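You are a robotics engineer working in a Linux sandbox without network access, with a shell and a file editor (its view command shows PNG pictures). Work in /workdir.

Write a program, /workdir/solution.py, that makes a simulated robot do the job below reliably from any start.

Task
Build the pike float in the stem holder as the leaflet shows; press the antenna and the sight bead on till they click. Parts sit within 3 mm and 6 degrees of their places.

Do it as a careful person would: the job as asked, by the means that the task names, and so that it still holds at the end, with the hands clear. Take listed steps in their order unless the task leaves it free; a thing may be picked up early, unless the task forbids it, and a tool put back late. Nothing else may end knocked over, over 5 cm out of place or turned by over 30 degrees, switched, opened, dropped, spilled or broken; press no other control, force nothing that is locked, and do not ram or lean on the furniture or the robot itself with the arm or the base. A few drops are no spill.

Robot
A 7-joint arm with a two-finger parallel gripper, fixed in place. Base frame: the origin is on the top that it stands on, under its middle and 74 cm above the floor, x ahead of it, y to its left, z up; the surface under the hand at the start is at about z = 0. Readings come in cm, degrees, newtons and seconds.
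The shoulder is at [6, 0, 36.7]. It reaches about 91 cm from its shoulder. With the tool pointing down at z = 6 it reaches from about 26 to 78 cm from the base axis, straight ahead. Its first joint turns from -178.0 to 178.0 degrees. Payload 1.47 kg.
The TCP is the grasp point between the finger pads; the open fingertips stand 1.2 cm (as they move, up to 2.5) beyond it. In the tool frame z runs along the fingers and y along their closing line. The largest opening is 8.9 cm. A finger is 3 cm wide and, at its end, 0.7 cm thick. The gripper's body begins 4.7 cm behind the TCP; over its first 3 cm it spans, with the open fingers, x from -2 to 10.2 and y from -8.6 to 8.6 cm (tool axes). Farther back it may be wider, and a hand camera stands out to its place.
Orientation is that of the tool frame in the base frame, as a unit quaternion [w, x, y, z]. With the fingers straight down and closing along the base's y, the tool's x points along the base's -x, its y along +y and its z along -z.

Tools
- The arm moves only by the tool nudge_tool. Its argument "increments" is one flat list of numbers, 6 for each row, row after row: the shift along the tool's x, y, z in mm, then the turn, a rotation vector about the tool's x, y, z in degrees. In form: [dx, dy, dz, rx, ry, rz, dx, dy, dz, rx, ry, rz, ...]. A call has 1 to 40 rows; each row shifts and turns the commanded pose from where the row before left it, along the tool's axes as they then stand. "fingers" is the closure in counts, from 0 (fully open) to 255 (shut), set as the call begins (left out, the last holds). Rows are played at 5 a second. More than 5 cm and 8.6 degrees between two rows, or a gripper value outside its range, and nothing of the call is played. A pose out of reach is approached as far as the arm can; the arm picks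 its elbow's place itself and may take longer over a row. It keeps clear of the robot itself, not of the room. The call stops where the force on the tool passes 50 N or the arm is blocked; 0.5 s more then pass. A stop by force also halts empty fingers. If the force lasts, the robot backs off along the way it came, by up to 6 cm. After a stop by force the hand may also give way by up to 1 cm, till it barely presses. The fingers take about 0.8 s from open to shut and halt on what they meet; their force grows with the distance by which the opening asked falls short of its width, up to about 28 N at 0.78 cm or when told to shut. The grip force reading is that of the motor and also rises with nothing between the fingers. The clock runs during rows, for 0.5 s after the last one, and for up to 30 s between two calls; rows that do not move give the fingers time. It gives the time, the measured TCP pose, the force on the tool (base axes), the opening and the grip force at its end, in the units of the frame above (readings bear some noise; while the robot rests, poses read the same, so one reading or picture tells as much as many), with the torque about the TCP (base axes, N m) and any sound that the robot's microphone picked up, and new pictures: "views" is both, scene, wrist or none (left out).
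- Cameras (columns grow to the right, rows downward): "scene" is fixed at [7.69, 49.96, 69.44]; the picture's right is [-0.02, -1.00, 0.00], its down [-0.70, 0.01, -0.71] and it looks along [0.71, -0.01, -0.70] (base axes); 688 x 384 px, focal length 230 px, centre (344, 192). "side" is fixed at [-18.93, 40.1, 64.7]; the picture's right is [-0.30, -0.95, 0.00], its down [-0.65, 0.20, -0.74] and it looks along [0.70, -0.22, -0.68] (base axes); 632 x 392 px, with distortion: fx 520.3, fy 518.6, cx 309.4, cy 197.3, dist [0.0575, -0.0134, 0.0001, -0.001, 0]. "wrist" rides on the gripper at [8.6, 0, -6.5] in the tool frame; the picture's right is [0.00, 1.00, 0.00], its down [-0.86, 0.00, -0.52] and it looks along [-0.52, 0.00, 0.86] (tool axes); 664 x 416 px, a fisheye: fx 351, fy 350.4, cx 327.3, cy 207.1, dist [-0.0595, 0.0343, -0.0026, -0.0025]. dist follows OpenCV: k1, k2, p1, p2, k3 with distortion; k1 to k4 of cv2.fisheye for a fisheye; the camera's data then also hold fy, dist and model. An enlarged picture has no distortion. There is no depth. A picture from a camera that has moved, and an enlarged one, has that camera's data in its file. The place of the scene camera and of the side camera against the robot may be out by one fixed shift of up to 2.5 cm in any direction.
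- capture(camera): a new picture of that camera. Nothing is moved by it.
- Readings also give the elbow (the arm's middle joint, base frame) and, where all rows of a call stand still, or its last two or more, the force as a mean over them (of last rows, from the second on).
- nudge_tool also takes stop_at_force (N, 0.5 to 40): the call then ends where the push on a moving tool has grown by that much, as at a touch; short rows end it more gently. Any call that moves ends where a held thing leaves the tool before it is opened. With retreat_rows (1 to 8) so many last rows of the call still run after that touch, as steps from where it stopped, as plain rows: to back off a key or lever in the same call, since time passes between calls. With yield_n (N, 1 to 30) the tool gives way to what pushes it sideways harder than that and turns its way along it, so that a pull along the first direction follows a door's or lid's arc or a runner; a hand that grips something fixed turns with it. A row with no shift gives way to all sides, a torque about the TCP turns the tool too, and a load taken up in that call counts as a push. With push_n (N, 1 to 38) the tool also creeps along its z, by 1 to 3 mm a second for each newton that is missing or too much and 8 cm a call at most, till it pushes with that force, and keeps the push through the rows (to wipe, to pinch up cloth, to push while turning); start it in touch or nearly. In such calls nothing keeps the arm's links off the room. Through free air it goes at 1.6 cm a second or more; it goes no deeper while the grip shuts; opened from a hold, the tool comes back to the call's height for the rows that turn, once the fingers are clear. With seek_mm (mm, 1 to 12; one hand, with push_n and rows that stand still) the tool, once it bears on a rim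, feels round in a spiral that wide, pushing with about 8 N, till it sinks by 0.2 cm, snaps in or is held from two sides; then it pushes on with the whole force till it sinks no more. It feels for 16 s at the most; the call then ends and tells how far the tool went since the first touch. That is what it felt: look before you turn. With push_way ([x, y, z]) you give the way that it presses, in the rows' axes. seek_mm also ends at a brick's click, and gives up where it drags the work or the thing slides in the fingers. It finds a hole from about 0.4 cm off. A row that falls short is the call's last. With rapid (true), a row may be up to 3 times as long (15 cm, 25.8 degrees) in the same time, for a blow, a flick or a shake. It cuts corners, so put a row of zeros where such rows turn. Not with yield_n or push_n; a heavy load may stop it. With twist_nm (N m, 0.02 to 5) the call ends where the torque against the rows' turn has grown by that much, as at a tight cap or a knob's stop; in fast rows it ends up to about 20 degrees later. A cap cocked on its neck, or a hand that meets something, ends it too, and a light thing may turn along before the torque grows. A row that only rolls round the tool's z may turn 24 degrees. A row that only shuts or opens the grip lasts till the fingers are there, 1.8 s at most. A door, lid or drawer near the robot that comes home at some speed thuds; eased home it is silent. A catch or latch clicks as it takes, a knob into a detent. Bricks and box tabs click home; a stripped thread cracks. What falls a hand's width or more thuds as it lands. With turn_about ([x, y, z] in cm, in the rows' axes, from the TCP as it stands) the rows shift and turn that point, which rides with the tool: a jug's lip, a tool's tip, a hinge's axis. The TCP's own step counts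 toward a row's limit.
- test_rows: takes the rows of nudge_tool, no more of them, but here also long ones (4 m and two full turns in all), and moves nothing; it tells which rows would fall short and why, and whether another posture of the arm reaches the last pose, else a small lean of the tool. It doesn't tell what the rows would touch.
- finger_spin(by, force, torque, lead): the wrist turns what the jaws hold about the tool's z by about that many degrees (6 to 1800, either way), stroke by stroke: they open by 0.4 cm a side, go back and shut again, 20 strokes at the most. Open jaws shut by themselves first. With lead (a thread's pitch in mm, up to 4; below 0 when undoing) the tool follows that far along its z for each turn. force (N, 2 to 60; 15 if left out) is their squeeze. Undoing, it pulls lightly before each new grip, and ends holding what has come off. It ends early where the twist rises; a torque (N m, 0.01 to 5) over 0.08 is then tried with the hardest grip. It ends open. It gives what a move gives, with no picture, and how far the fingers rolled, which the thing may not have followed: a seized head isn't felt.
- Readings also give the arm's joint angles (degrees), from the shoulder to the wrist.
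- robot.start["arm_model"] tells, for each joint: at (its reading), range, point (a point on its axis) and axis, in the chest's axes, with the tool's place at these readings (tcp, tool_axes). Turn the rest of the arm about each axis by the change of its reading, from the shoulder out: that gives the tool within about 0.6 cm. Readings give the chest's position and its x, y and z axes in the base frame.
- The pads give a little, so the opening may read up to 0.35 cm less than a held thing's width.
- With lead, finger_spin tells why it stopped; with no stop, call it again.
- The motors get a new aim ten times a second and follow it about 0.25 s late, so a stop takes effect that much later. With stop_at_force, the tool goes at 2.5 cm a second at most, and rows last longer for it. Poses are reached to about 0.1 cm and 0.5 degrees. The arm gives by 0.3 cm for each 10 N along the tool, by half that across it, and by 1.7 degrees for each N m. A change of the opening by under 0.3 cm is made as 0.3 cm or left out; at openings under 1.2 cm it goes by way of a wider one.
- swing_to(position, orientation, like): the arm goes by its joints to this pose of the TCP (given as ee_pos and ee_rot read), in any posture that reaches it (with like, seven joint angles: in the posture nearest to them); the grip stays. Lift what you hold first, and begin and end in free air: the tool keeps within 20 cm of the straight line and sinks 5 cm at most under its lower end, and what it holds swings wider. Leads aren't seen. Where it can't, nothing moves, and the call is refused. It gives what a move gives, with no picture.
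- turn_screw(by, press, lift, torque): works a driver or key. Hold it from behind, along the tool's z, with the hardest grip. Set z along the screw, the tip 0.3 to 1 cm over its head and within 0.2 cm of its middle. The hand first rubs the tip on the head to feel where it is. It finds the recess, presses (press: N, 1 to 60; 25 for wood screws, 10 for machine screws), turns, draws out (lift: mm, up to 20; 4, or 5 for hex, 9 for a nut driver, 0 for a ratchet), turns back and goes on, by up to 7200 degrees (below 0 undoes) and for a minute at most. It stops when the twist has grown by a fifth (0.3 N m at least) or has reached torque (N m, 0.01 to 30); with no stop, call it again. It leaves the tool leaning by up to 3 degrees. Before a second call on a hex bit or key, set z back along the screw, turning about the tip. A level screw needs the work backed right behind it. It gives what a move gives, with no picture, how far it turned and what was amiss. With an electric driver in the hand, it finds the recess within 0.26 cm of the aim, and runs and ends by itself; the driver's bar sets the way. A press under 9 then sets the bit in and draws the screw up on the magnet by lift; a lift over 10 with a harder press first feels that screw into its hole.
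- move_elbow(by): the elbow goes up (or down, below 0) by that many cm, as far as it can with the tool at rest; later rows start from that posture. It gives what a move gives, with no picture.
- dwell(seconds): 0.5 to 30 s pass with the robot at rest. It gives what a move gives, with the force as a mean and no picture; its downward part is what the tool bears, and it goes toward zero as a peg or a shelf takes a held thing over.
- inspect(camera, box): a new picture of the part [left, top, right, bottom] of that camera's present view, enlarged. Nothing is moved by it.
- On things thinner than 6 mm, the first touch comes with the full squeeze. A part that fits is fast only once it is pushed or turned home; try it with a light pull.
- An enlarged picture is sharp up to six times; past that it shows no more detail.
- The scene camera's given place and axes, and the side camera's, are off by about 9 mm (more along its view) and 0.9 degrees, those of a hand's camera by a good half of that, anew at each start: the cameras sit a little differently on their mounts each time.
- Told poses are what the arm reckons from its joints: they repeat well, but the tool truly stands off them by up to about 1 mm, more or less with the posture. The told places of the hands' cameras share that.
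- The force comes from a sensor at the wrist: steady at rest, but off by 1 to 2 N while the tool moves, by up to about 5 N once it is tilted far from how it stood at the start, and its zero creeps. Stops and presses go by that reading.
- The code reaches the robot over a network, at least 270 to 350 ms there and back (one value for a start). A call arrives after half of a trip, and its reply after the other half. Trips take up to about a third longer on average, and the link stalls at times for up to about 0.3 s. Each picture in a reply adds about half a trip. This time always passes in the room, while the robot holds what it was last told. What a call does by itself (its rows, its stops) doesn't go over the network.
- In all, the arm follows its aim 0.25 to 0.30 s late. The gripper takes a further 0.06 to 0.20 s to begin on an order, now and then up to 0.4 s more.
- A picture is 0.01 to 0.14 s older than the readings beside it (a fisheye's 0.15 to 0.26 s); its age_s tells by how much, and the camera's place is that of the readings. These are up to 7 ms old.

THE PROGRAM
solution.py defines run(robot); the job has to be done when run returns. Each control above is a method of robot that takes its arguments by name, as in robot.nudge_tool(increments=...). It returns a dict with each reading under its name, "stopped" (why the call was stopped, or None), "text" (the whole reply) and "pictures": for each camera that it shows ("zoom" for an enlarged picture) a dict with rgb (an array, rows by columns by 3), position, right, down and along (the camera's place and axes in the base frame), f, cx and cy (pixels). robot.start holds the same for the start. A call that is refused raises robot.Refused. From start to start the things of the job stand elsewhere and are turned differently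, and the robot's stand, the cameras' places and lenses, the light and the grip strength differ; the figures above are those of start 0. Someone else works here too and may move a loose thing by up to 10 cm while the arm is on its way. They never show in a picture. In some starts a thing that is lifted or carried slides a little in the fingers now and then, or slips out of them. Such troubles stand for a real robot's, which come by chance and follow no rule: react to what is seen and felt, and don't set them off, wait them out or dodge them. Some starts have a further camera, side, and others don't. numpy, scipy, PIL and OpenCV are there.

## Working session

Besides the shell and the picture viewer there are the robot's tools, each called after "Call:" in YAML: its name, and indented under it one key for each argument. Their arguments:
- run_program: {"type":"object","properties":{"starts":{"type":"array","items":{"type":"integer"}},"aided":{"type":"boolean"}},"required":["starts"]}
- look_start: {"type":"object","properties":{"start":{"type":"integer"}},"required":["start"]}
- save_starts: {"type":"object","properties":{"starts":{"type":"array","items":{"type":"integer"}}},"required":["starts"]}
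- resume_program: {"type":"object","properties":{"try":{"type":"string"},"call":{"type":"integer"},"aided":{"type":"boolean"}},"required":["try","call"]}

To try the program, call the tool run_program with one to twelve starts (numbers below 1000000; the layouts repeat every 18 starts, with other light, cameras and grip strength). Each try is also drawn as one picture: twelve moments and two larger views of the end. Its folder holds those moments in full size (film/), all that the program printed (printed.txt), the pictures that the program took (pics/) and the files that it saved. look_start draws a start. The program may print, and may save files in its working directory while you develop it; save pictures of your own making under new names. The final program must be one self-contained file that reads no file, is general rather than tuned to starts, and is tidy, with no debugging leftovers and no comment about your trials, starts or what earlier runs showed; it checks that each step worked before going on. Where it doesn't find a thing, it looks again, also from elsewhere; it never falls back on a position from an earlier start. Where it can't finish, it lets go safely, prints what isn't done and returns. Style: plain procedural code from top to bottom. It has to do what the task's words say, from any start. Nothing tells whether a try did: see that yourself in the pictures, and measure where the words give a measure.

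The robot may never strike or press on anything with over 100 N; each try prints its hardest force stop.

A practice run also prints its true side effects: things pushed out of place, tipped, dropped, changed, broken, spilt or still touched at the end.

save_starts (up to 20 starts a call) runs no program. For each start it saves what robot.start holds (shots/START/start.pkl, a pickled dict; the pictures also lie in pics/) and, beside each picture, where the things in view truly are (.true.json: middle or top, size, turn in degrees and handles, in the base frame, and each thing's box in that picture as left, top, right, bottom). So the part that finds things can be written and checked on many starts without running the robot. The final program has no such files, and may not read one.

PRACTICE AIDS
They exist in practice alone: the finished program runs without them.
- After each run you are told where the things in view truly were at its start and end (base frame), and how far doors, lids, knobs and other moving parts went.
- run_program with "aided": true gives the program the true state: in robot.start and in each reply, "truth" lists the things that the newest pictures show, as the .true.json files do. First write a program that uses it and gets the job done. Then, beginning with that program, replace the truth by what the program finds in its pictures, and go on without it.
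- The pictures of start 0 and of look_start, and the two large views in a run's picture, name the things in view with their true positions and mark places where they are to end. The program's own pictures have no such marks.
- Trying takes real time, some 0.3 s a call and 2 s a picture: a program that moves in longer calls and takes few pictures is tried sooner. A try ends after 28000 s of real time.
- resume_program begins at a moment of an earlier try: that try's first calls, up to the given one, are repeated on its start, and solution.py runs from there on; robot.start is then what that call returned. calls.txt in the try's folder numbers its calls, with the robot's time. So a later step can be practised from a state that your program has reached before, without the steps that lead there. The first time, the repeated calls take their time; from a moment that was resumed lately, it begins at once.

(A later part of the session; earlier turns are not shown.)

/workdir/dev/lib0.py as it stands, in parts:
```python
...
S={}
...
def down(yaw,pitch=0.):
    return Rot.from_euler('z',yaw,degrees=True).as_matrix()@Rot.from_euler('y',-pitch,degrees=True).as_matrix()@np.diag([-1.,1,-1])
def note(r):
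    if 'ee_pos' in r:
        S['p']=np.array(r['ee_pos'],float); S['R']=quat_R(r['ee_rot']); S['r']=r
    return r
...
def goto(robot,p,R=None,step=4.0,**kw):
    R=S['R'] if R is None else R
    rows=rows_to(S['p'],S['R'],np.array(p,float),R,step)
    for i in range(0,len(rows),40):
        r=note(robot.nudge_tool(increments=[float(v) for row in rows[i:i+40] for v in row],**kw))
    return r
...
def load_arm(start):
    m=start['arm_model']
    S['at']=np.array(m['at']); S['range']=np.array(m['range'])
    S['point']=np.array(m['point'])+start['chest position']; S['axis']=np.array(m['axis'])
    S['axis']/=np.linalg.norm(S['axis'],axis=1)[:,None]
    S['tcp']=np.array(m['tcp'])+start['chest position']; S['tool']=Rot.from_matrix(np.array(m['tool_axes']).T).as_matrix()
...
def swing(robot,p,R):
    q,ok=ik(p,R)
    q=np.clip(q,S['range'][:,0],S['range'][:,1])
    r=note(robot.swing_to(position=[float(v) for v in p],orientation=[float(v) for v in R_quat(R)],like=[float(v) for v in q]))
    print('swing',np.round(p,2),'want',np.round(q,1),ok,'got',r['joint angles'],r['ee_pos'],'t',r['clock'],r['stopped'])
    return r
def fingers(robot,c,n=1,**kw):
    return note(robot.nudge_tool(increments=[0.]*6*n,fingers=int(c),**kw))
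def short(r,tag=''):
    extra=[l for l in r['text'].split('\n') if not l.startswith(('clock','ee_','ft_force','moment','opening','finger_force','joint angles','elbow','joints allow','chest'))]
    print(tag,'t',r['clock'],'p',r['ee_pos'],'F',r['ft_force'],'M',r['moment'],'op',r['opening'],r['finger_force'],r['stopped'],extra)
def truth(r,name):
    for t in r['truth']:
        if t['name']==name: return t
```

View /workdir/dev/a.png

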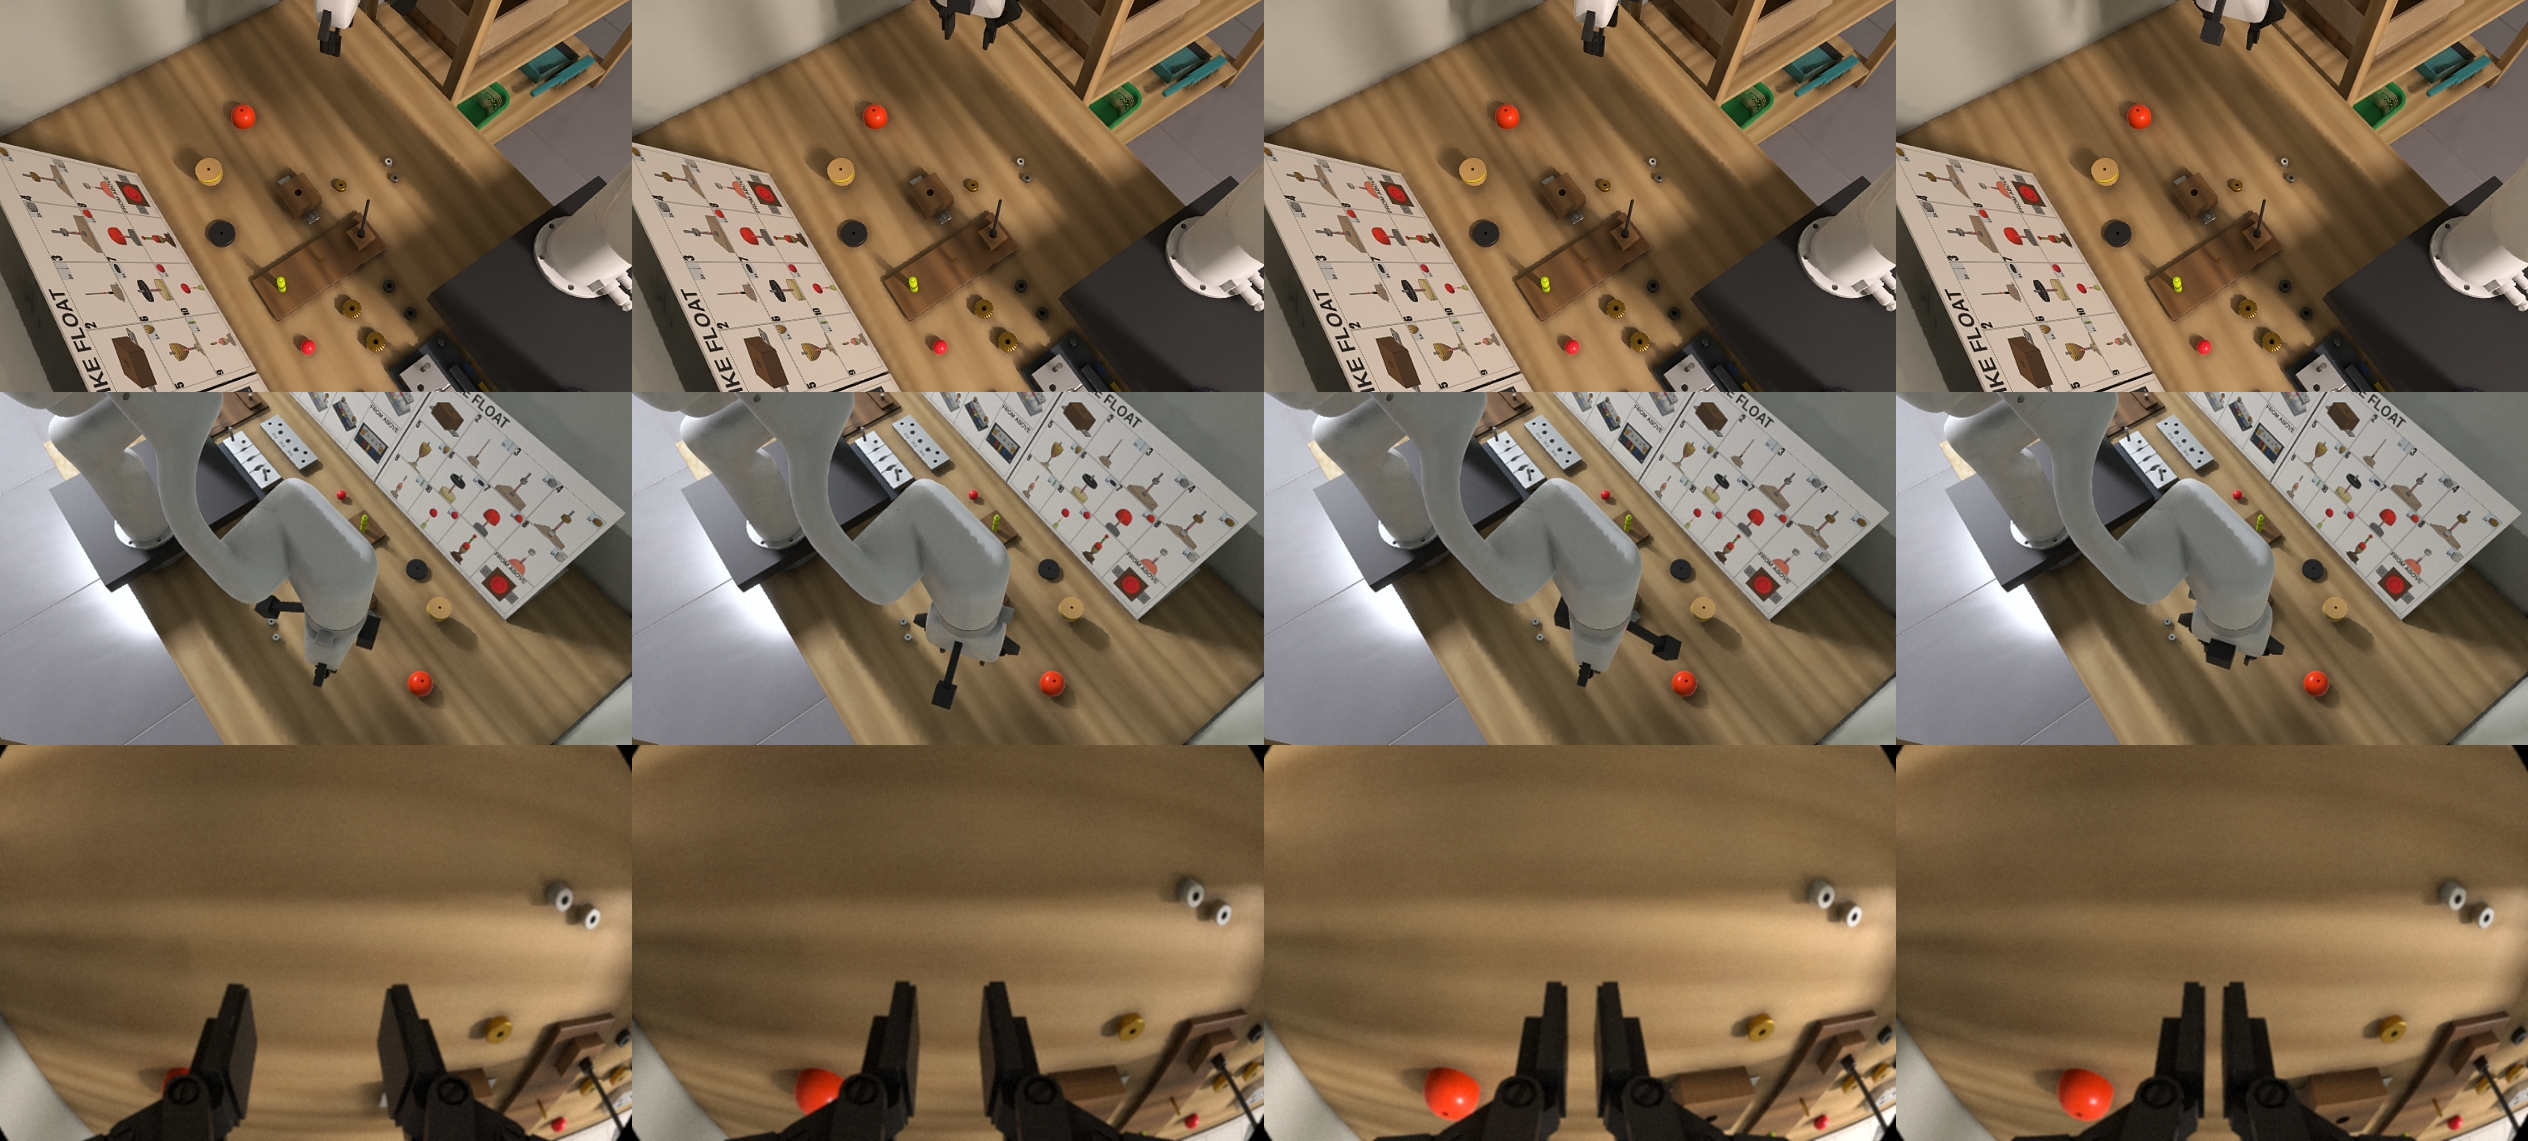

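```bash
cd /workdir; cat >> dev/lib0.py <<'E'

def project(pic,P):
    P=np.asarray(P,float)
    c=(P-pic['position'])@np.array([pic['right'],pic['down'],pic['along']]).T
    x,y,z=c[...,0],c[...,1],c[...,2]
    if pic.get('model')=='fisheye':
        r=np.hypot(x,y)+1e-12; th=np.arctan2(r,z); k=pic['dist']; t2=th*th
        s=th*(1+t2*(k[0]+t2*(k[1]+t2*(k[2]+t2*k[3]))))/r
        a,b=x*s,y*s
    else:
        a,b=x/z,y/z
        if pic.get('model')=='radial':
            k=pic['dist']; r2=a*a+b*b; s=1+r2*(k[0]+r2*(k[1]+r2*k[4]))
            a,b=a*s+2*k[2]*a*b+k[3]*(r2+2*a*a),b*s+k[2]*(r2+2*b*b)+2*k[3]*a*b
    return np.stack([pic['f']*a+pic['cx'],pic.get('fy',pic['f'])*b+pic['cy']],-1)
def zoom_at(robot,P,half,name=None):
    R=S['R']
    cam=dict(robot.start['pictures']['wrist']) if 'wrist0' not in S else dict(S['wrist0'])
    cam.update(position=S['p']+R@[8.6,0,-6.5],right=R@[0,1,0],down=R@[-.856,0,-.517],along=R@[-.517,0,.856])
    u,v=project(cam,P)
    box=[int(max(0,u-half)),int(max(0,v-half)),int(min(664,u+half)),int(min(416,v+half))]
    pic=robot.inspect(camera='wrist',box=box)['pictures']['zoom']
    if name:
        import pickle
        pickle.dump((pic,S['p'],S['R']),open(name+'.pkl','wb'))
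        cv2.imwrite('z_'+name+'.png',pic['rgb'][...,::-1])
    return pic
E
cat dev/lib0.py > solution.py; cat >> solution.py <<'E'
def run(robot):
    note(robot.start); load_arm(robot.start)
    T={t['name']:t for t in robot.start['truth']}
    swing(robot,[45,15,28],down(90))
    for n in ['small steel ring','white collar','large brass ring','orange crown','balsa belly','black band','red sight bead','lime antenna','float stem']:
        c=np.array(T[n]['centre'])
        yaw=90
        if n in('lime antenna',): yaw=160
        if n=='float stem': yaw=160
        top=T[n]['foot_top_z'][1]
        swing(robot,[c[0],c[1],28],down(yaw))
        goto(robot,[c[0],c[1],top+4],down(yaw))
        zoom_at(robot,[c[0],c[1],max(c[2],top-2)],60 if T[n]['size'][0]<3 and top<3 else 100,n.replace(' ','_'))
        goto(robot,[c[0],c[1],28],down(yaw))
    c=[43.5,27.5]
    for yaw in (60,150,240,330):
        swing(robot,[c[0],c[1],28],down(yaw))
        zoom_at(robot,[c[0],c[1],3.4],70,f'holder{yaw}_hi')
        goto(robot,[c[0],c[1],11],down(yaw))
        zoom_at(robot,[c[0],c[1],3.4],120,f'holder{yaw}_lo')
        goto(robot,[c[0],c[1],28],down(yaw))
E
```

```text
(no output)
```

Call:
run_program:
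  starts: [10]
  aided: true

```text
start 10: the program ran to its end; ended at 101 s after 57 calls; force stops 0; side effects: none; picture: runs/007_start10/film.png
truly, at the start (base frame, cm): float stem middle [29.0, 22.2, 8.6], turned 0.0 degrees; small steel ring middle [35.0, 9.8, 0.5], turned -1.0 degrees; large brass ring middle [39.3, 18.9, 0.5], turned 123.0 degrees; balsa belly middle [53.4, 37.6, 2.4], turned -125.0 degrees; black band middle [43.3, 41.5, 0.5], turned 57.0 degrees; orange crown middle [62.2, 25.8, 1.5], turned 60.0 degrees; white collar middle [38.3, 8.7, 0.5], turned -7.0 degrees; lime antenna middle [29.0, 38.2, 3.8], turned 0.0 degrees; red sight bead middle [18.9, 39.9, 1.0], turned -130.0 degrees; stock red and navy float middle [62.3, -32.6, 30.2], turned 158.0 degrees; blue-lidded stock jar middle [60.7, -35.0, 37.1], turned 180.0 degrees
truly, at the end (base frame, cm): float stem middle [29.0, 22.2, 8.6], turned 0.0 degrees; small steel ring middle [35.0, 9.8, 0.5], turned -1.0 degrees; large brass ring middle [39.3, 18.9, 0.5], turned 123.0 degrees; balsa belly middle [53.4, 37.6, 2.4], turned -125.0 degrees; black band middle [43.3, 41.5, 0.5], turned 57.0 degrees; orange crown middle [62.2, 25.8, 1.5], turned 60.0 degrees; white collar middle [38.3, 8.7, 0.5], turned -7.0 degrees; lime antenna middle [29.0, 38.2, 3.8], turned 0.0 degrees; red sight bead middle [15.4, 45.3, 1.0], turned -124.0 degrees; peg board middle [29.0, 30.4, 1.7], turned 0.0 degrees; pike float leaflet middle [41.5, 58.1, 13.3], turned 0.0 degrees; thumb nut middle [19.8, 30.7, 0.8], turned 0.0 degrees; steel spacer middle [19.5, 23.2, 0.5], turned 0.0 degrees; steel spacer middle [14.0, 23.2, 0.5], turned 0.0 degrees; thumb nut middle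 [13.5, 30.7, 0.8], turned 0.0 degrees
swing [45 15 28] want [ 21.   -6.6   0.  132.3   0.   54.2 111. ] True got [20.7, -6.7, 0.4, 132.6, 0.0, 54.0, 110.9] [44.97, 15.0, 27.98] t 3.1 None
swing [35.   9.8 28. ] want [ 18.7 -29.7   0.  152.6   0.   57.1 108.7] True got [19.1, -29.9, -0.4, 152.8, -0.3, 56.9, 108.8] [35.0, 9.77, 28.01] t 4.7 None
swing [38.3  8.7 28. ] want [ 15.1 -23.3   0.  147.8   0.   55.5 105.1] True got [17.7, -23.4, -2.6, 148.0, -1.2, 55.4, 106.0] [38.27, 8.64, 27.96] t 10.8 None
swing [39.3 18.9 28. ] want [ 29.6 -13.3   0.  139.1   0.   54.2 119.6] True got [27.9, -13.4, 1.6, 139.2, 0.4, 54.2, 119.2] [39.26, 18.86, 28.0] t 17.7 None
swing [62.2 25.8 28. ] want [ 24.7  31.3   0.   81.9  -0.   66.8 114.7] True got [24.1, 31.2, 0.8, 82.0, -0.6, 66.9, 114.9] [62.14, 25.78, 28.03] t 26.5 None
swing [53.4 37.6 28. ] want [ 38.4  28.4   0.   86.3  -0.   65.2 128.4] True got [37.1, 28.5, 1.7, 86.1, -0.9, 65.4, 128.7] [53.46, 37.55, 28.02] t 34.2 None
swing [43.3 41.5 28. ] want [ 48.1  19.1   0.  100.2  -0.   60.7 138.1] True got [45.8, 19.2, 2.6, 100.0, -1.1, 61.0, 138.6] [43.29, 41.55, 28.06] t 40.7 None
swing [18.9 39.9 28. ] want [ 72.1  -6.3   0.  132.    0.   54.2 162.1] True got [69.9, -6.5, 2.2, 132.4, 0.4, 53.9, 161.7] [18.85, 39.85, 27.93] t 48.1 None
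swing [29.  38.2 28. ] want [ 58.9  -1.3   0.  126.6   0.   54.7  78.9] True got [64.6, -1.2, -5.6, 126.3, -0.3, 54.9, 79.1] [29.08, 38.23, 28.0] t 57.2 None
swing [29.  22.2 28. ] want [ 44.  -26.6   0.  150.3   0.   56.3  64. ] True got [42.2, -26.5, 1.7, 150.3, 0.9, 56.2, 63.2] [29.02, 22.22, 27.98] t 63.3 None
swing [43.5 27.5 28. ] want [ 36.3   2.1   0.  122.6   0.   55.3 156.3] True got [34.1, 2.1, 2.2, 122.6, -0.1, 55.2, 156.5] [43.52, 27.52, 27.98] t 70.1 None
swing [43.5 27.5 28. ] want [ 36.3   2.1   0.  122.5   0.   55.3  66.3] True got [31.7, 2.2, 4.6, 122.6, -0.2, 55.2, 66.3] [43.5, 27.5, 27.92] t 78.7 None
swing [43.5 27.5 28. ] want [ 36.3   2.1   0.  122.5   0.   55.3 -23.7] True got [33.9, 2.0, 2.4, 122.8, 0.0, 55.1, -23.8] [43.48, 27.5, 27.99] t 87.3 None
swing [43.5 27.5 28. ] want [  36.3    2.1    0.   122.6    0.    55.3 -113.7] True got [29.5, 2.2, 6.7, 122.5, -0.3, 55.4, -113.6] [43.53, 27.5, 28.0] t 95.1 None
```

```bash
cd /workdir/runs/007_start10; ls; python3 -c "
import cv2,numpy as np,glob
names=['small_steel_ring','white_collar','large_brass_ring','orange_crown','balsa_belly','black_band','red_sight_bead','lime_antenna','float_stem','holder60_lo','holder150_lo','holder240_hi']
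ims=[cv2.resize(cv2.imread(glob.glob('**/z_%s.png'%n,recursive=True)[0]),(480,480)) for n in names]
cv2.imwrite('/workdir/dev/a.png',np.vstack([np.hstack(ims[i:i+4]) for i in (0,4,8)]))"
```

```text
balsa_belly.pkl
black_band.pkl
calls.txt
film
film.png
float_stem.pkl
holder150_hi.pkl
holder150_lo.pkl
holder240_hi.pkl
holder240_lo.pkl
holder330_hi.pkl
holder330_lo.pkl
holder60_hi.pkl
holder60_lo.pkl
large_brass_ring.pkl
lime_antenna.pkl
orange_crown.pkl
pics
printed.txt
red_sight_bead.pkl
small_steel_ring.pkl
solution.py
white_collar.pkl
z_balsa_belly.png
z_black_band.png
z_float_stem.png
z_holder150_hi.png
z_holder150_lo.png
z_holder240_hi.png
z_holder240_lo.png
z_holder330_hi.png
z_holder330_lo.png
z_holder60_hi.png
z_holder60_lo.png
z_large_brass_ring.png
z_lime_antenna.png
z_orange_crown.png
z_red_sight_bead.png
z_small_steel_ring.png
z_white_collar.png
```

View /workdir/dev/a.png

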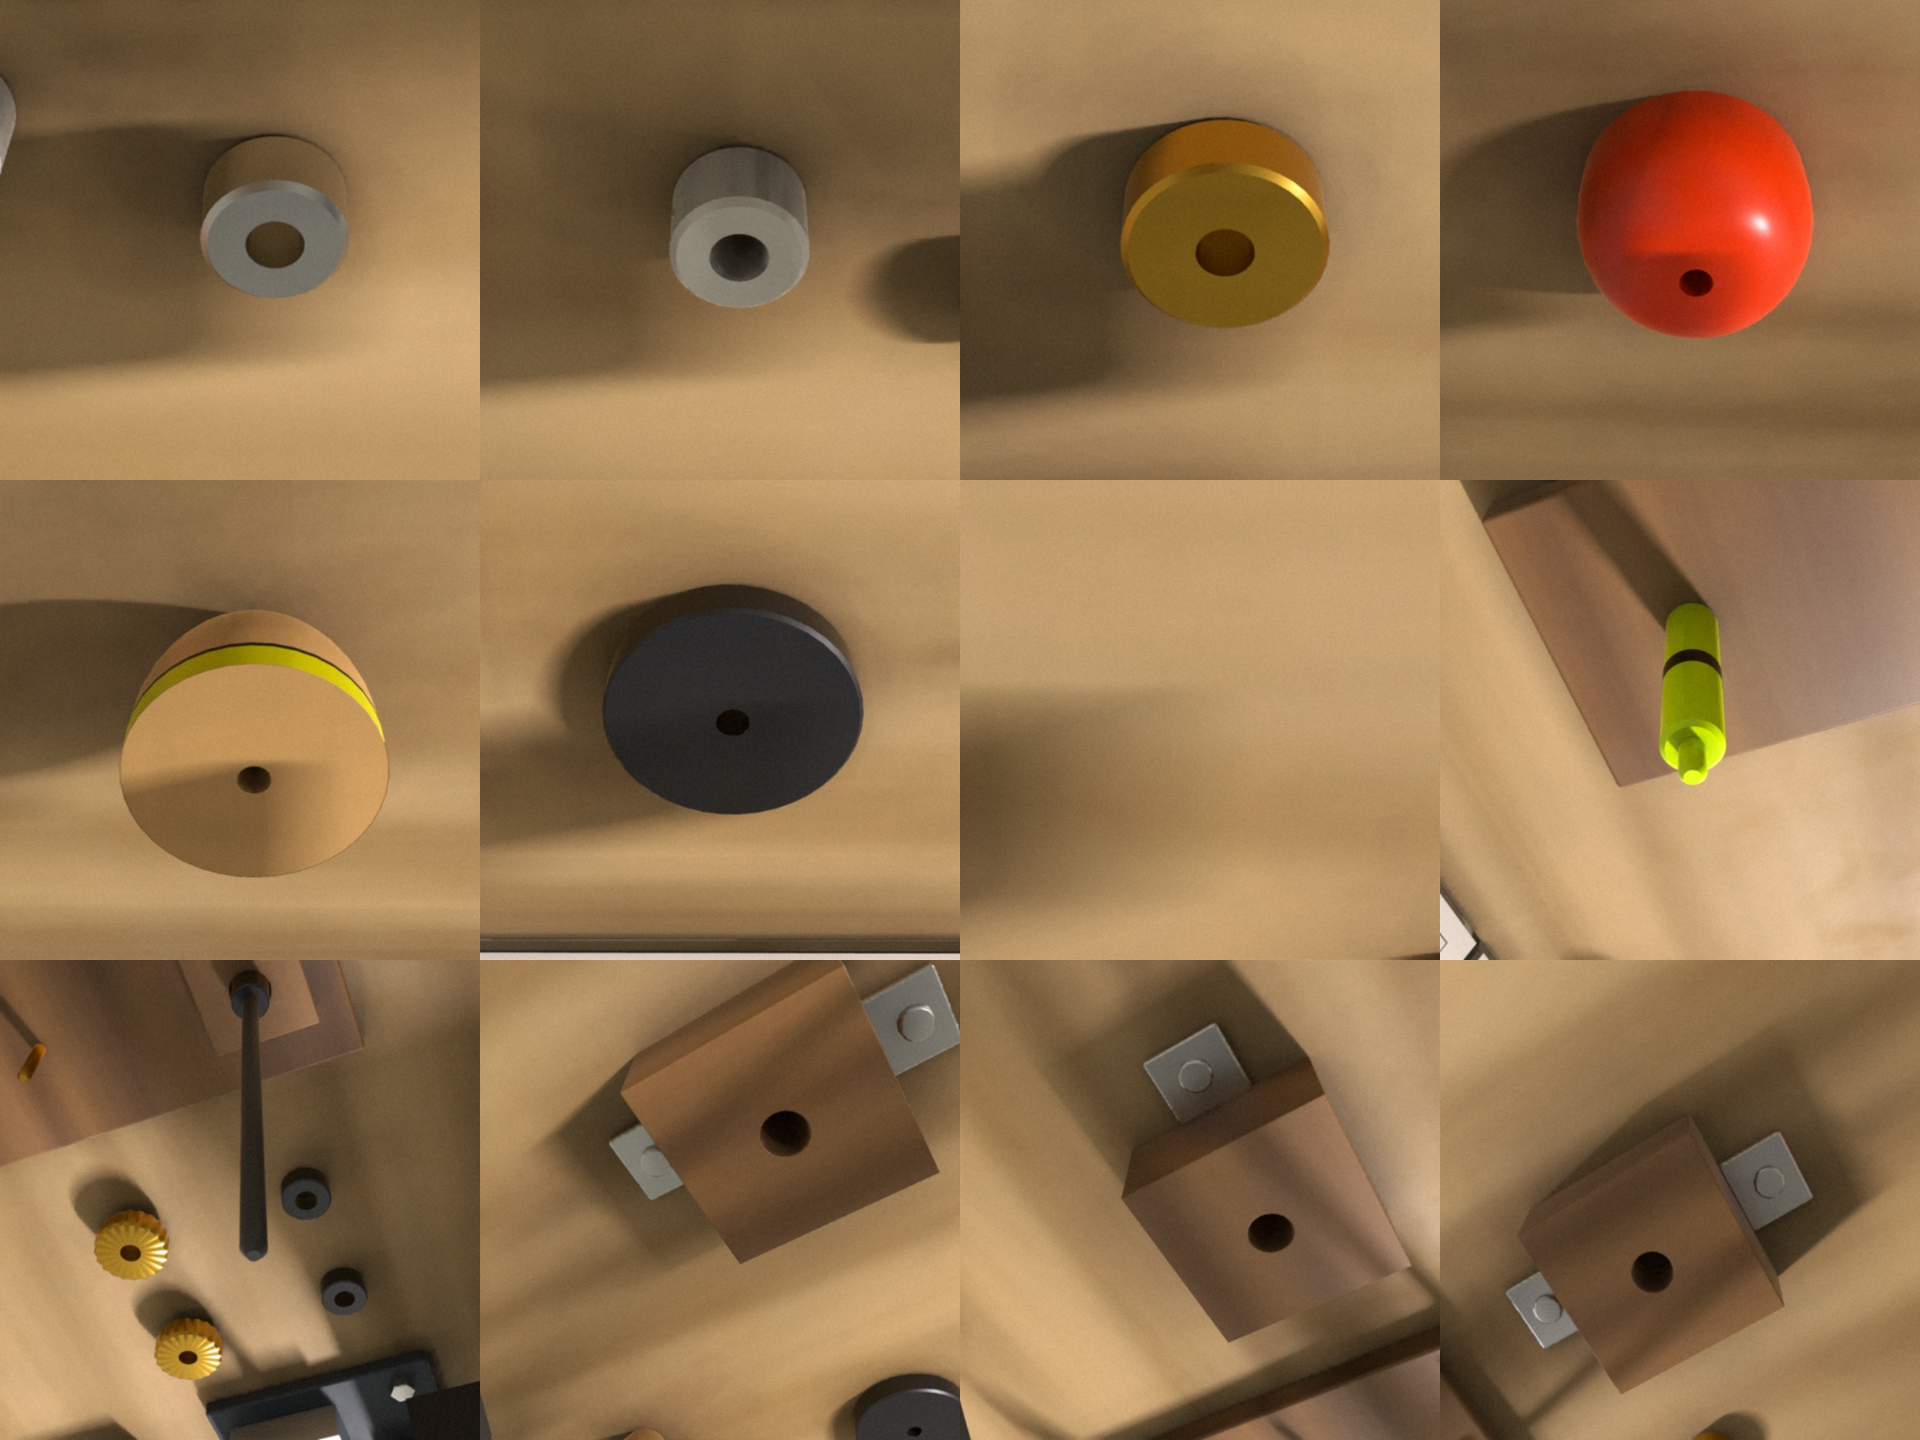

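```bash
cd /workdir; cat >> dev/lib0.py <<'E'

def circle(r,z=0.,n=48):
    a=np.arange(n)*2*np.pi/n
    return np.stack([r*np.cos(a),r*np.sin(a),np.full(n,z)],1),np.stack([-np.sin(a),np.cos(a),0*a],1)
def sample(img,uv):
    sh=uv.shape[:-1]
    u=uv.reshape(-1,uv.shape[-2],2).astype(np.float32)
    return cv2.remap(img,u[...,0],u[...,1],cv2.INTER_LINEAR,borderMode=cv2.BORDER_REPLICATE).reshape(*sh,-1)
def logimg(pic,s):
    return np.log(cv2.GaussianBlur(pic['rgb'].astype(np.float32),(0,0),s)+8)
def match(pic,pts,tan,c,span,axes=np.eye(3)[:2],fine=0.005):
    c=np.array(c,float)
    px=pic['f']/np.linalg.norm(c-pic['position'])
    step=span/10
    while True:
        g=np.arange(-10,11)*step if step==span/10 else np.arange(-4,5)*step
        off=np.stack(np.meshgrid(*[g]*len(axes)),-1).reshape(-1,len(axes))@axes
        s=max(1.2,step*px*.6)
        L=logimg(pic,s)
        t=project(pic,c+pts+.01*tan)-project(pic,c+pts); t/=np.linalg.norm(t,axis=1)[:,None]
        n=t[:,::-1]*[1,-1]*s
        uv=project(pic,c+off[:,None]+pts)
        e=np.linalg.norm(sample(L,uv+n)-sample(L,uv-n),axis=-1)
        sc=(e/(e+.25)).mean(1)
        c=c+off[sc.argmax()]
        if step<=fine: return c,sc.max()
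        step/=3
E
cat > /tmp/t.py <<'E'
exec(open('dev/lib0.py').read())
import pickle
from scipy.optimize import least_squares
np.set_printoptions(precision=3,suppress=True)
obs=[]
for yaw in (60,150,240,330):
    for h in('hi','lo'):
        pic,p,R=pickle.load(open(f'runs/007_start10/holder{yaw}_{h}.pkl','rb'))
        res=[(r,)+match(pic,*circle(r),[43.5,27.5,3.6],3) for r in (.62,.65,.68,.71,.74)]
        r,c,s=max(res,key=lambda t:t[2])
        print(yaw,h,r,c,s, R.T@(pic['position']-p), R.T@pic['along'])
        obs.append((pic,p,R,c))
def res(x):
    out=[]
    for pic,p,R,c in obs:
        d=c-pic['position']; d/=np.linalg.norm(d)
        d=Rot.from_rotvec(R@x[3:6]).apply(d); o=pic['position']+R@x[:3]
        v=x[6:9]-o
        out+=list(np.cross(d,v))
    return np.r_[out,x[:3]*.05,x[3:6]*3]
s=least_squares(res,np.r_[np.zeros(6),43.5,27.5,3.6])
print(s.x[:3],np.degrees(s.x[3:6]),s.x[6:],s.fun[:-6].reshape(-1,3))
print(np.sqrt(np.diag(np.linalg.inv(s.jac.T@s.jac)))*.03)
pickle.dump(s.x,open('/tmp/cal.pkl','wb'))
def fix(pic,R,x=s.x):
    pic=dict(pic); pic['position']=pic['position']+R@x[:3]
    for k in('right','down','along'): pic[k]=Rot.from_rotvec(R@x[3:6]).apply(pic[k])
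    return pic
for n,c,rs in [('small_steel_ring',[35,9.8,.9],(.6,.8)),('white_collar',[38.3,8.7,1.],(.55,.75)),('large_brass_ring',[39.3,18.9,.9],(.85,1.1)),('black_band',[43.3,41.5,.9],(2.1,2.4)),('balsa_belly',[53.4,37.6,4.8],(2.1,2.4)),('orange_crown',[62.2,25.8,3.],(2,2.1))]:
    pic,p,R=pickle.load(open(f'runs/007_start10/{n}.pkl','rb')); pic=fix(pic,R)
    r=max([(r,)+match(pic,*circle(r),c,.3) for r in np.arange(.25,.33,.01)],key=lambda t:t[2])
    r2=max([(r,)+match(pic,*circle(r),c,.3) for r in np.arange(*rs,.015)],key=lambda t:t[2])
    print(n,c,r,r2)
E
python3 /tmp/t.py
```

```text
60 hi 0.62 [41.093 26.9    3.6  ] 0.7628198 [ 8.59   0.036 -6.515] [-0.516  0.002  0.857]
60 lo 0.62 [41.111 26.544  3.6  ] 0.72446734 [ 8.626  0.005 -6.54 ] [-0.517  0.001  0.856]
150 hi 0.62 [41.404 26.348  3.6  ] 0.78989965 [ 8.642  0.018 -6.52 ] [-0.518  0.     0.855]
150 lo 0.62 [41.815 26.33   3.6  ] 0.797118 [ 8.624  0.012 -6.52 ] [-0.519  0.001  0.855]
240 hi 0.62 [41.915 26.681  3.6  ] 0.78686833 [ 8.638 -0.012 -6.502] [-0.52  -0.003  0.854]
240 lo 0.62 [42.048 27.096  3.6  ] 0.77778673 [ 8.625  0.015 -6.494] [-0.518 -0.003  0.855]
330 hi 0.62 [41.622 27.204  3.6  ] 0.7453172 [ 8.607  0.005 -6.53 ] [-0.515 -0.002  0.857]
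330 lo 0.62 [41.267 27.285  3.6  ] 0.70663476 [ 8.645 -0.013 -6.454] [-0.515 -0.     0.857]
[-0.017 -0.158  0.   ] [0.485 0.266 0.012] [41.447 26.762  2.659] [[-0.007  0.006  0.001]
 [-0.013  0.012  0.004]
 [ 0.016  0.009 -0.004]
 [ 0.011 -0.013 -0.01 ]
 [-0.005 -0.009  0.003]
 [-0.011  0.003  0.003]
 [ 0.001  0.011 -0.002]
 [ 0.    -0.018  0.006]]
[0.198 0.09  0.597 0.001 0.004 0.01  0.028 0.025 0.621]
small_steel_ring [35, 9.8, 0.9] (np.float64(0.29000000000000004), array([35.01 ,  9.647,  0.9  ]), np.float32(0.7677293)) (np.float64(0.7350000000000001), array([35.01 ,  9.577,  0.9  ]), np.float32(0.4576818))
white_collar [38.3, 8.7, 1.0] (np.float64(0.29000000000000004), array([38.32 ,  8.513,  1.   ]), np.float32(0.7492055)) (np.float64(0.7000000000000002), array([38.32 ,  8.453,  1.   ]), np.float32(0.5364123))
large_brass_ring [39.3, 18.9, 0.9] (np.float64(0.29000000000000004), array([39.327, 18.727,  0.9  ]), np.float32(0.7901178)) (np.float64(1.0300000000000002), array([39.33, 18.66,  0.9 ]), np.float32(0.5994522))
black_band [43.3, 41.5, 0.9] (np.float64(0.28), array([43.283, 41.463,  0.9  ]), np.float32(0.80766374)) (np.float64(2.2800000000000016), array([43.287, 41.397,  0.9  ]), np.float32(0.6462968))
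balsa_belly [53.4, 37.6, 4.8] (np.float64(0.28), array([53.417, 37.513,  4.8  ]), np.float32(0.7658728)) (np.float64(2.310000000000002), array([53.413, 37.503,  4.8  ]), np.float32(0.5705419))
orange_crown [62.2, 25.8, 3.0] (np.float64(0.28), array([62.17, 25.72,  3.  ]), np.float32(0.8088391)) (np.float64(2.015), array([62.397, 25.553,  3.   ]), np.float32(0.14426298))
```

```bash
cd /workdir; cat >> dev/lib0.py <<'E'

def settle(robot,p,R,tol=.04,n=5):
    for i in range(n):
        if np.linalg.norm((S['p']-p)[:2])<tol: break
        goto(robot,p,R)
    print('   settled',i,np.round(S['p']-p,2))
def width(robot,w,**kw):
    return fingers(robot,round(255*(1-w/8.88)),**kw)
E
cat dev/lib0.py > solution.py; cat >> solution.py <<'E'
def run(robot):
    note(robot.start); load_arm(robot.start)
    H=np.array([41.45,26.76])
    R=down(150)
    swing(robot,[47,22,28],R)
    width(robot,1.0)
    goto(robot,[H[0]+2,H[1],6.5],R)
    short(goto(robot,[H[0]+2,H[1],4.5],R,step=.15,stop_at_force=3),'holder top')
    goto(robot,[H[0]+2,H[1],28],R)
    width(robot,3.0)
    swing(robot,[29,22.2,22],R)
    goto(robot,[29,22.2,14.5],R); settle(robot,np.array([29,22.2,14.5]),R)
    short(fingers(robot,255),'grip')
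    short(goto(robot,[29,22.2,19.5],R,step=.6,views='wrist'),'lift')
    goto(robot,[*H,18],R); settle(robot,np.r_[H,18],R)
    zoom_at(robot,[*H,5],100,'stem_over')
    short(goto(robot,[*H,13],R,step=.2,stop_at_force=5,views='wrist'),'stem in')
    short(width(robot,3.0),'open')
    r=goto(robot,[*H,21],R,views='both'); print(truth(r,'float stem'))
    tip=truth(r,'float stem')['foot_top_z'][1]
    zoom_at(robot,[*H,tip],60,'tip')
    for n,w,h,gz in [('small steel ring',1.45,.9,2.72),('large brass ring',2.05,.9,2.72),('balsa belly',4.6,4.8,5.5),('black band',4.6,.9,2.55),('orange crown',4.6,3,2.6),('white collar',1.35,1.,2.72),('lime antenna',1.2,5.6,6.0),('red sight bead',2.3,2,2.8)]:
        print('=====',n)
        r=robot.capture(camera='scene'); t=truth(r,n)
        r=swing(robot,[*t['centre'][:2],28],R)
        width(robot,w+1.2)
        r=goto(robot,[*t['centre'][:2],gz+7],R,views='wrist'); t=truth(r,n); c=np.array(t['centre'][:2])
        goto(robot,[*c,gz+.3],R); settle(robot,np.r_[c,gz],R,n=3); goto(robot,np.r_[c,gz],R)
        short(fingers(robot,255),'grip')
        under=S['p'][2]-t['foot_top_z'][0]
        short(goto(robot,[*c,gz+3],R,step=.5),'lift')
        goto(robot,[*c,28],R)
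        st=truth(robot.capture(camera='scene'),'float stem'); print(st)
        if n=='red sight bead':
            st=truth(robot.capture(camera='scene'),'lime antenna'); print(st); tip=st['foot_top_z'][1]
        swing(robot,[*H,29],R)
        goto(robot,[*H,tip+under+.4],R); settle(robot,np.r_[H,tip+under+.4],R)
        zoom_at(robot,S['p']+[0,0,-under+h/2],90,n.split()[-2]+n.split()[-1]+'_over')
        r=robot.capture(camera='wrist'); print(truth(r,n))
        r=goto(robot,[*H,tip+under-1.5],R,step=.1,stop_at_force=5,views='wrist'); short(r,'thread'); print(truth(r,n),truth(r,'float stem'))
        if n in('lime antenna','red sight bead'):
            r=note(robot.nudge_tool(increments=[0.]*6*15,push_n=25,views='wrist')); short(r,'press'); print(truth(r,n))
        elif not r['stopped']:
            r=goto(robot,[*H,tip-4.2],R,step=.3,stop_at_force=5,views='wrist'); short(r,'slide'); print(truth(r,n))
        short(width(robot,w+1.2),'open')
        r=goto(robot,[*H,28],R,views='both'); short(r,'up'); print(truth(r,n),truth(r,'float stem'))
        zoom_at(robot,[*H,11],120,n.split()[-2]+n.split()[-1]+'_done')
E
```

```text
(no output)
```

Call:
run_program:
  starts: [10]
  aided: true

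```text
start 10: the program ran to its end; ended at 338 s after 199 calls; force stops 0; side effects: none; picture: runs/008_start10/film.png
truly, at the start (base frame, cm): float stem middle [29.0, 22.2, 8.6], turned 0.0 degrees; small steel ring middle [35.0, 9.8, 0.5], turned -1.0 degrees; large brass ring middle [39.3, 18.9, 0.5], turned 123.0 degrees; balsa belly middle [53.4, 37.6, 2.4], turned -125.0 degrees; black band middle [43.3, 41.5, 0.5], turned 57.0 degrees; orange crown middle [62.2, 25.8, 1.5], turned 60.0 degrees; white collar middle [38.3, 8.7, 0.5], turned -7.0 degrees; lime antenna middle [29.0, 38.2, 3.8], turned 0.0 degrees; red sight bead middle [18.9, 39.9, 1.0], turned -130.0 degrees; stock red and navy float middle [62.3, -32.6, 30.2], turned 158.0 degrees; blue-lidded stock jar middle [60.7, -35.0, 37.1], turned 180.0 degrees
truly, at the end (base frame, cm): float stem middle [41.5, 26.6, 8.2], turned -7.0 degrees; small steel ring middle [41.5, 26.6, 3.7], turned 25.0 degrees; large brass ring middle [41.5, 26.7, 4.6], turned 110.0 degrees; balsa belly middle [41.5, 26.6, 7.5], turned -128.0 degrees; black band middle [41.5, 26.7, 10.3], turned 55.0 degrees; orange crown middle [41.4, 26.7, 12.3], turned 59.0 degrees; white collar middle [41.5, 26.7, 14.3], turned -10.0 degrees; lime antenna middle [41.5, 26.7, 17.7], turned 0.0 degrees; red sight bead middle [41.5, 26.7, 20.7], turned -138.0 degrees; peg board middle [29.0, 30.4, 1.7], turned 0.0 degrees; thumb nut middle [19.8, 30.7, 0.8], turned 0.0 degrees; steel spacer middle [19.5, 23.2, 0.5], turned 0.0 degrees; pike float leaflet middle [41.5, 58.1, 13.3], turned 0.0 degrees; steel spacer middle [14.0, 23.2, 0.5], turned 0.0 degrees; thumb nut middle [13.5, 30.7, 0.8],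 turned 0.0 degrees
t_top_z': [0.6, 15.8]}
===== red sight bead
swing [18.9 39.9 28. ] want [ 72.1  -6.3   0.  132.    0.   54.2 102.1] True got [68.7, -6.1, 3.2, 131.8, 0.5, 54.5, 101.6] [19.02, 39.94, 28.03] t 298.9 None
   settled 1 [-0.03 -0.02 -0.04]
grip t 308.5 p [18.88, 39.88, 2.78] F [-0.5, -0.6, 0.3] M [0.08, -0.07, 0.0] op 2.23 28.2 None ['mean force: [-0.51, -0.67, 0.27]']
lift t 310.8 p [18.87, 39.87, 5.82] F [-0.7, -0.7, 0.1] M [0.1, -0.11, -0.01] op 2.23 27.9 None []
{'name': 'float stem', 'centre': [41.5, 26.7, 8.2], 'size': [1.2, 1.2, 15.2], 'yaw': -4.0, 'tilt': 0, 'foot_top_z': [0.6, 15.8]}
{'name': 'lime antenna', 'centre': [41.5, 26.7, 17.7], 'size': [1.2, 1.1, 5.6], 'yaw': 5.0, 'tilt': 0, 'foot_top_z': [14.9, 20.5]}
swing [41.45 26.76 29.  ] want [ 37.1  -2.4   0.  126.    0.   56.4  67.1] True got [47.8, -2.6, -10.5, 126.2, -0.5, 56.3, 67.7] [41.39, 26.81, 29.02] t 316.6 None
   settled 4 [-0.03  0.03  0.12]
{'name': 'red sight bead', 'centre': [41.4, 26.8, 21.9], 'size': [2.3, 2.2, 2.0], 'yaw': -130.0, 'tilt': 0, 'foot_top_z': [20.9, 22.9]}
thread t 329.7 p [41.53, 26.83, 22.62] F [-0.4, -0.5, 1.2] M [0.05, -0.06, 0.0] op 2.23 28.1 stopped in row 16: the force on the tool changed by as much as was asked; the commanded pose now lies on the row's line, as far along as the tool got ["stopped in row 16: the force on the tool changed by as much as was asked; the commanded pose now lies on the row's line, as far along as the tool got"]
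{'name': 'red sight bead', 'centre': [41.5, 26.8, 20.8], 'size': [2.3, 2.2, 2.0], 'yaw': -130.0, 'tilt': 0, 'foot_top_z': [19.8, 21.8]} {'name': 'float stem', 'centre': [41.5, 26.7, 8.2], 'size': [1.2, 1.2, 15.2], 'yaw': -4.0, 'tilt': 0, 'foot_top_z': [0.6, 15.8]}
press t 333.8 p [42.07, 27.26, 21.92] F [0.1, 0.1, 23.8] M [0.11, -0.08, 0.02] op 2.16 28.0 None ['mean force: [-0.01, -0.09, 20.45]', 'heard: snap']
{'name': 'red sight bead', 'centre': [42.0, 27.3, 20.6], 'size': [2.3, 2.2, 2.0], 'yaw': -138.0, 'tilt': 3, 'foot_top_z': [19.6, 21.7]}
open t 335.8 p [42.09, 27.28, 21.84] F [-0.5, -0.7, 0.1] M [0.09, -0.07, 0.0] op 3.48 0.0 None ['mean force: [-0.33, -0.51, 0.61]']
up t 337.1 p [40.9, 26.35, 26.46] F [-0.3, -0.3, 0.0] M [0.04, -0.05, 0.0] op 3.48 0.1 None []
{'name': 'red sight bead', 'centre': [41.5, 26.7, 20.7], 'size': [2.3, 2.2, 2.0], 'yaw': -138.0, 'tilt': 0, 'foot_top_z': [19.7, 21.7]} {'name': 'float stem', 'centre': [41.5, 26.6, 8.2], 'size': [1.2, 1.2, 15.2], 'yaw': -7.0, 'tilt': 0, 'foot_top_z': [0.6, 15.8]}
```

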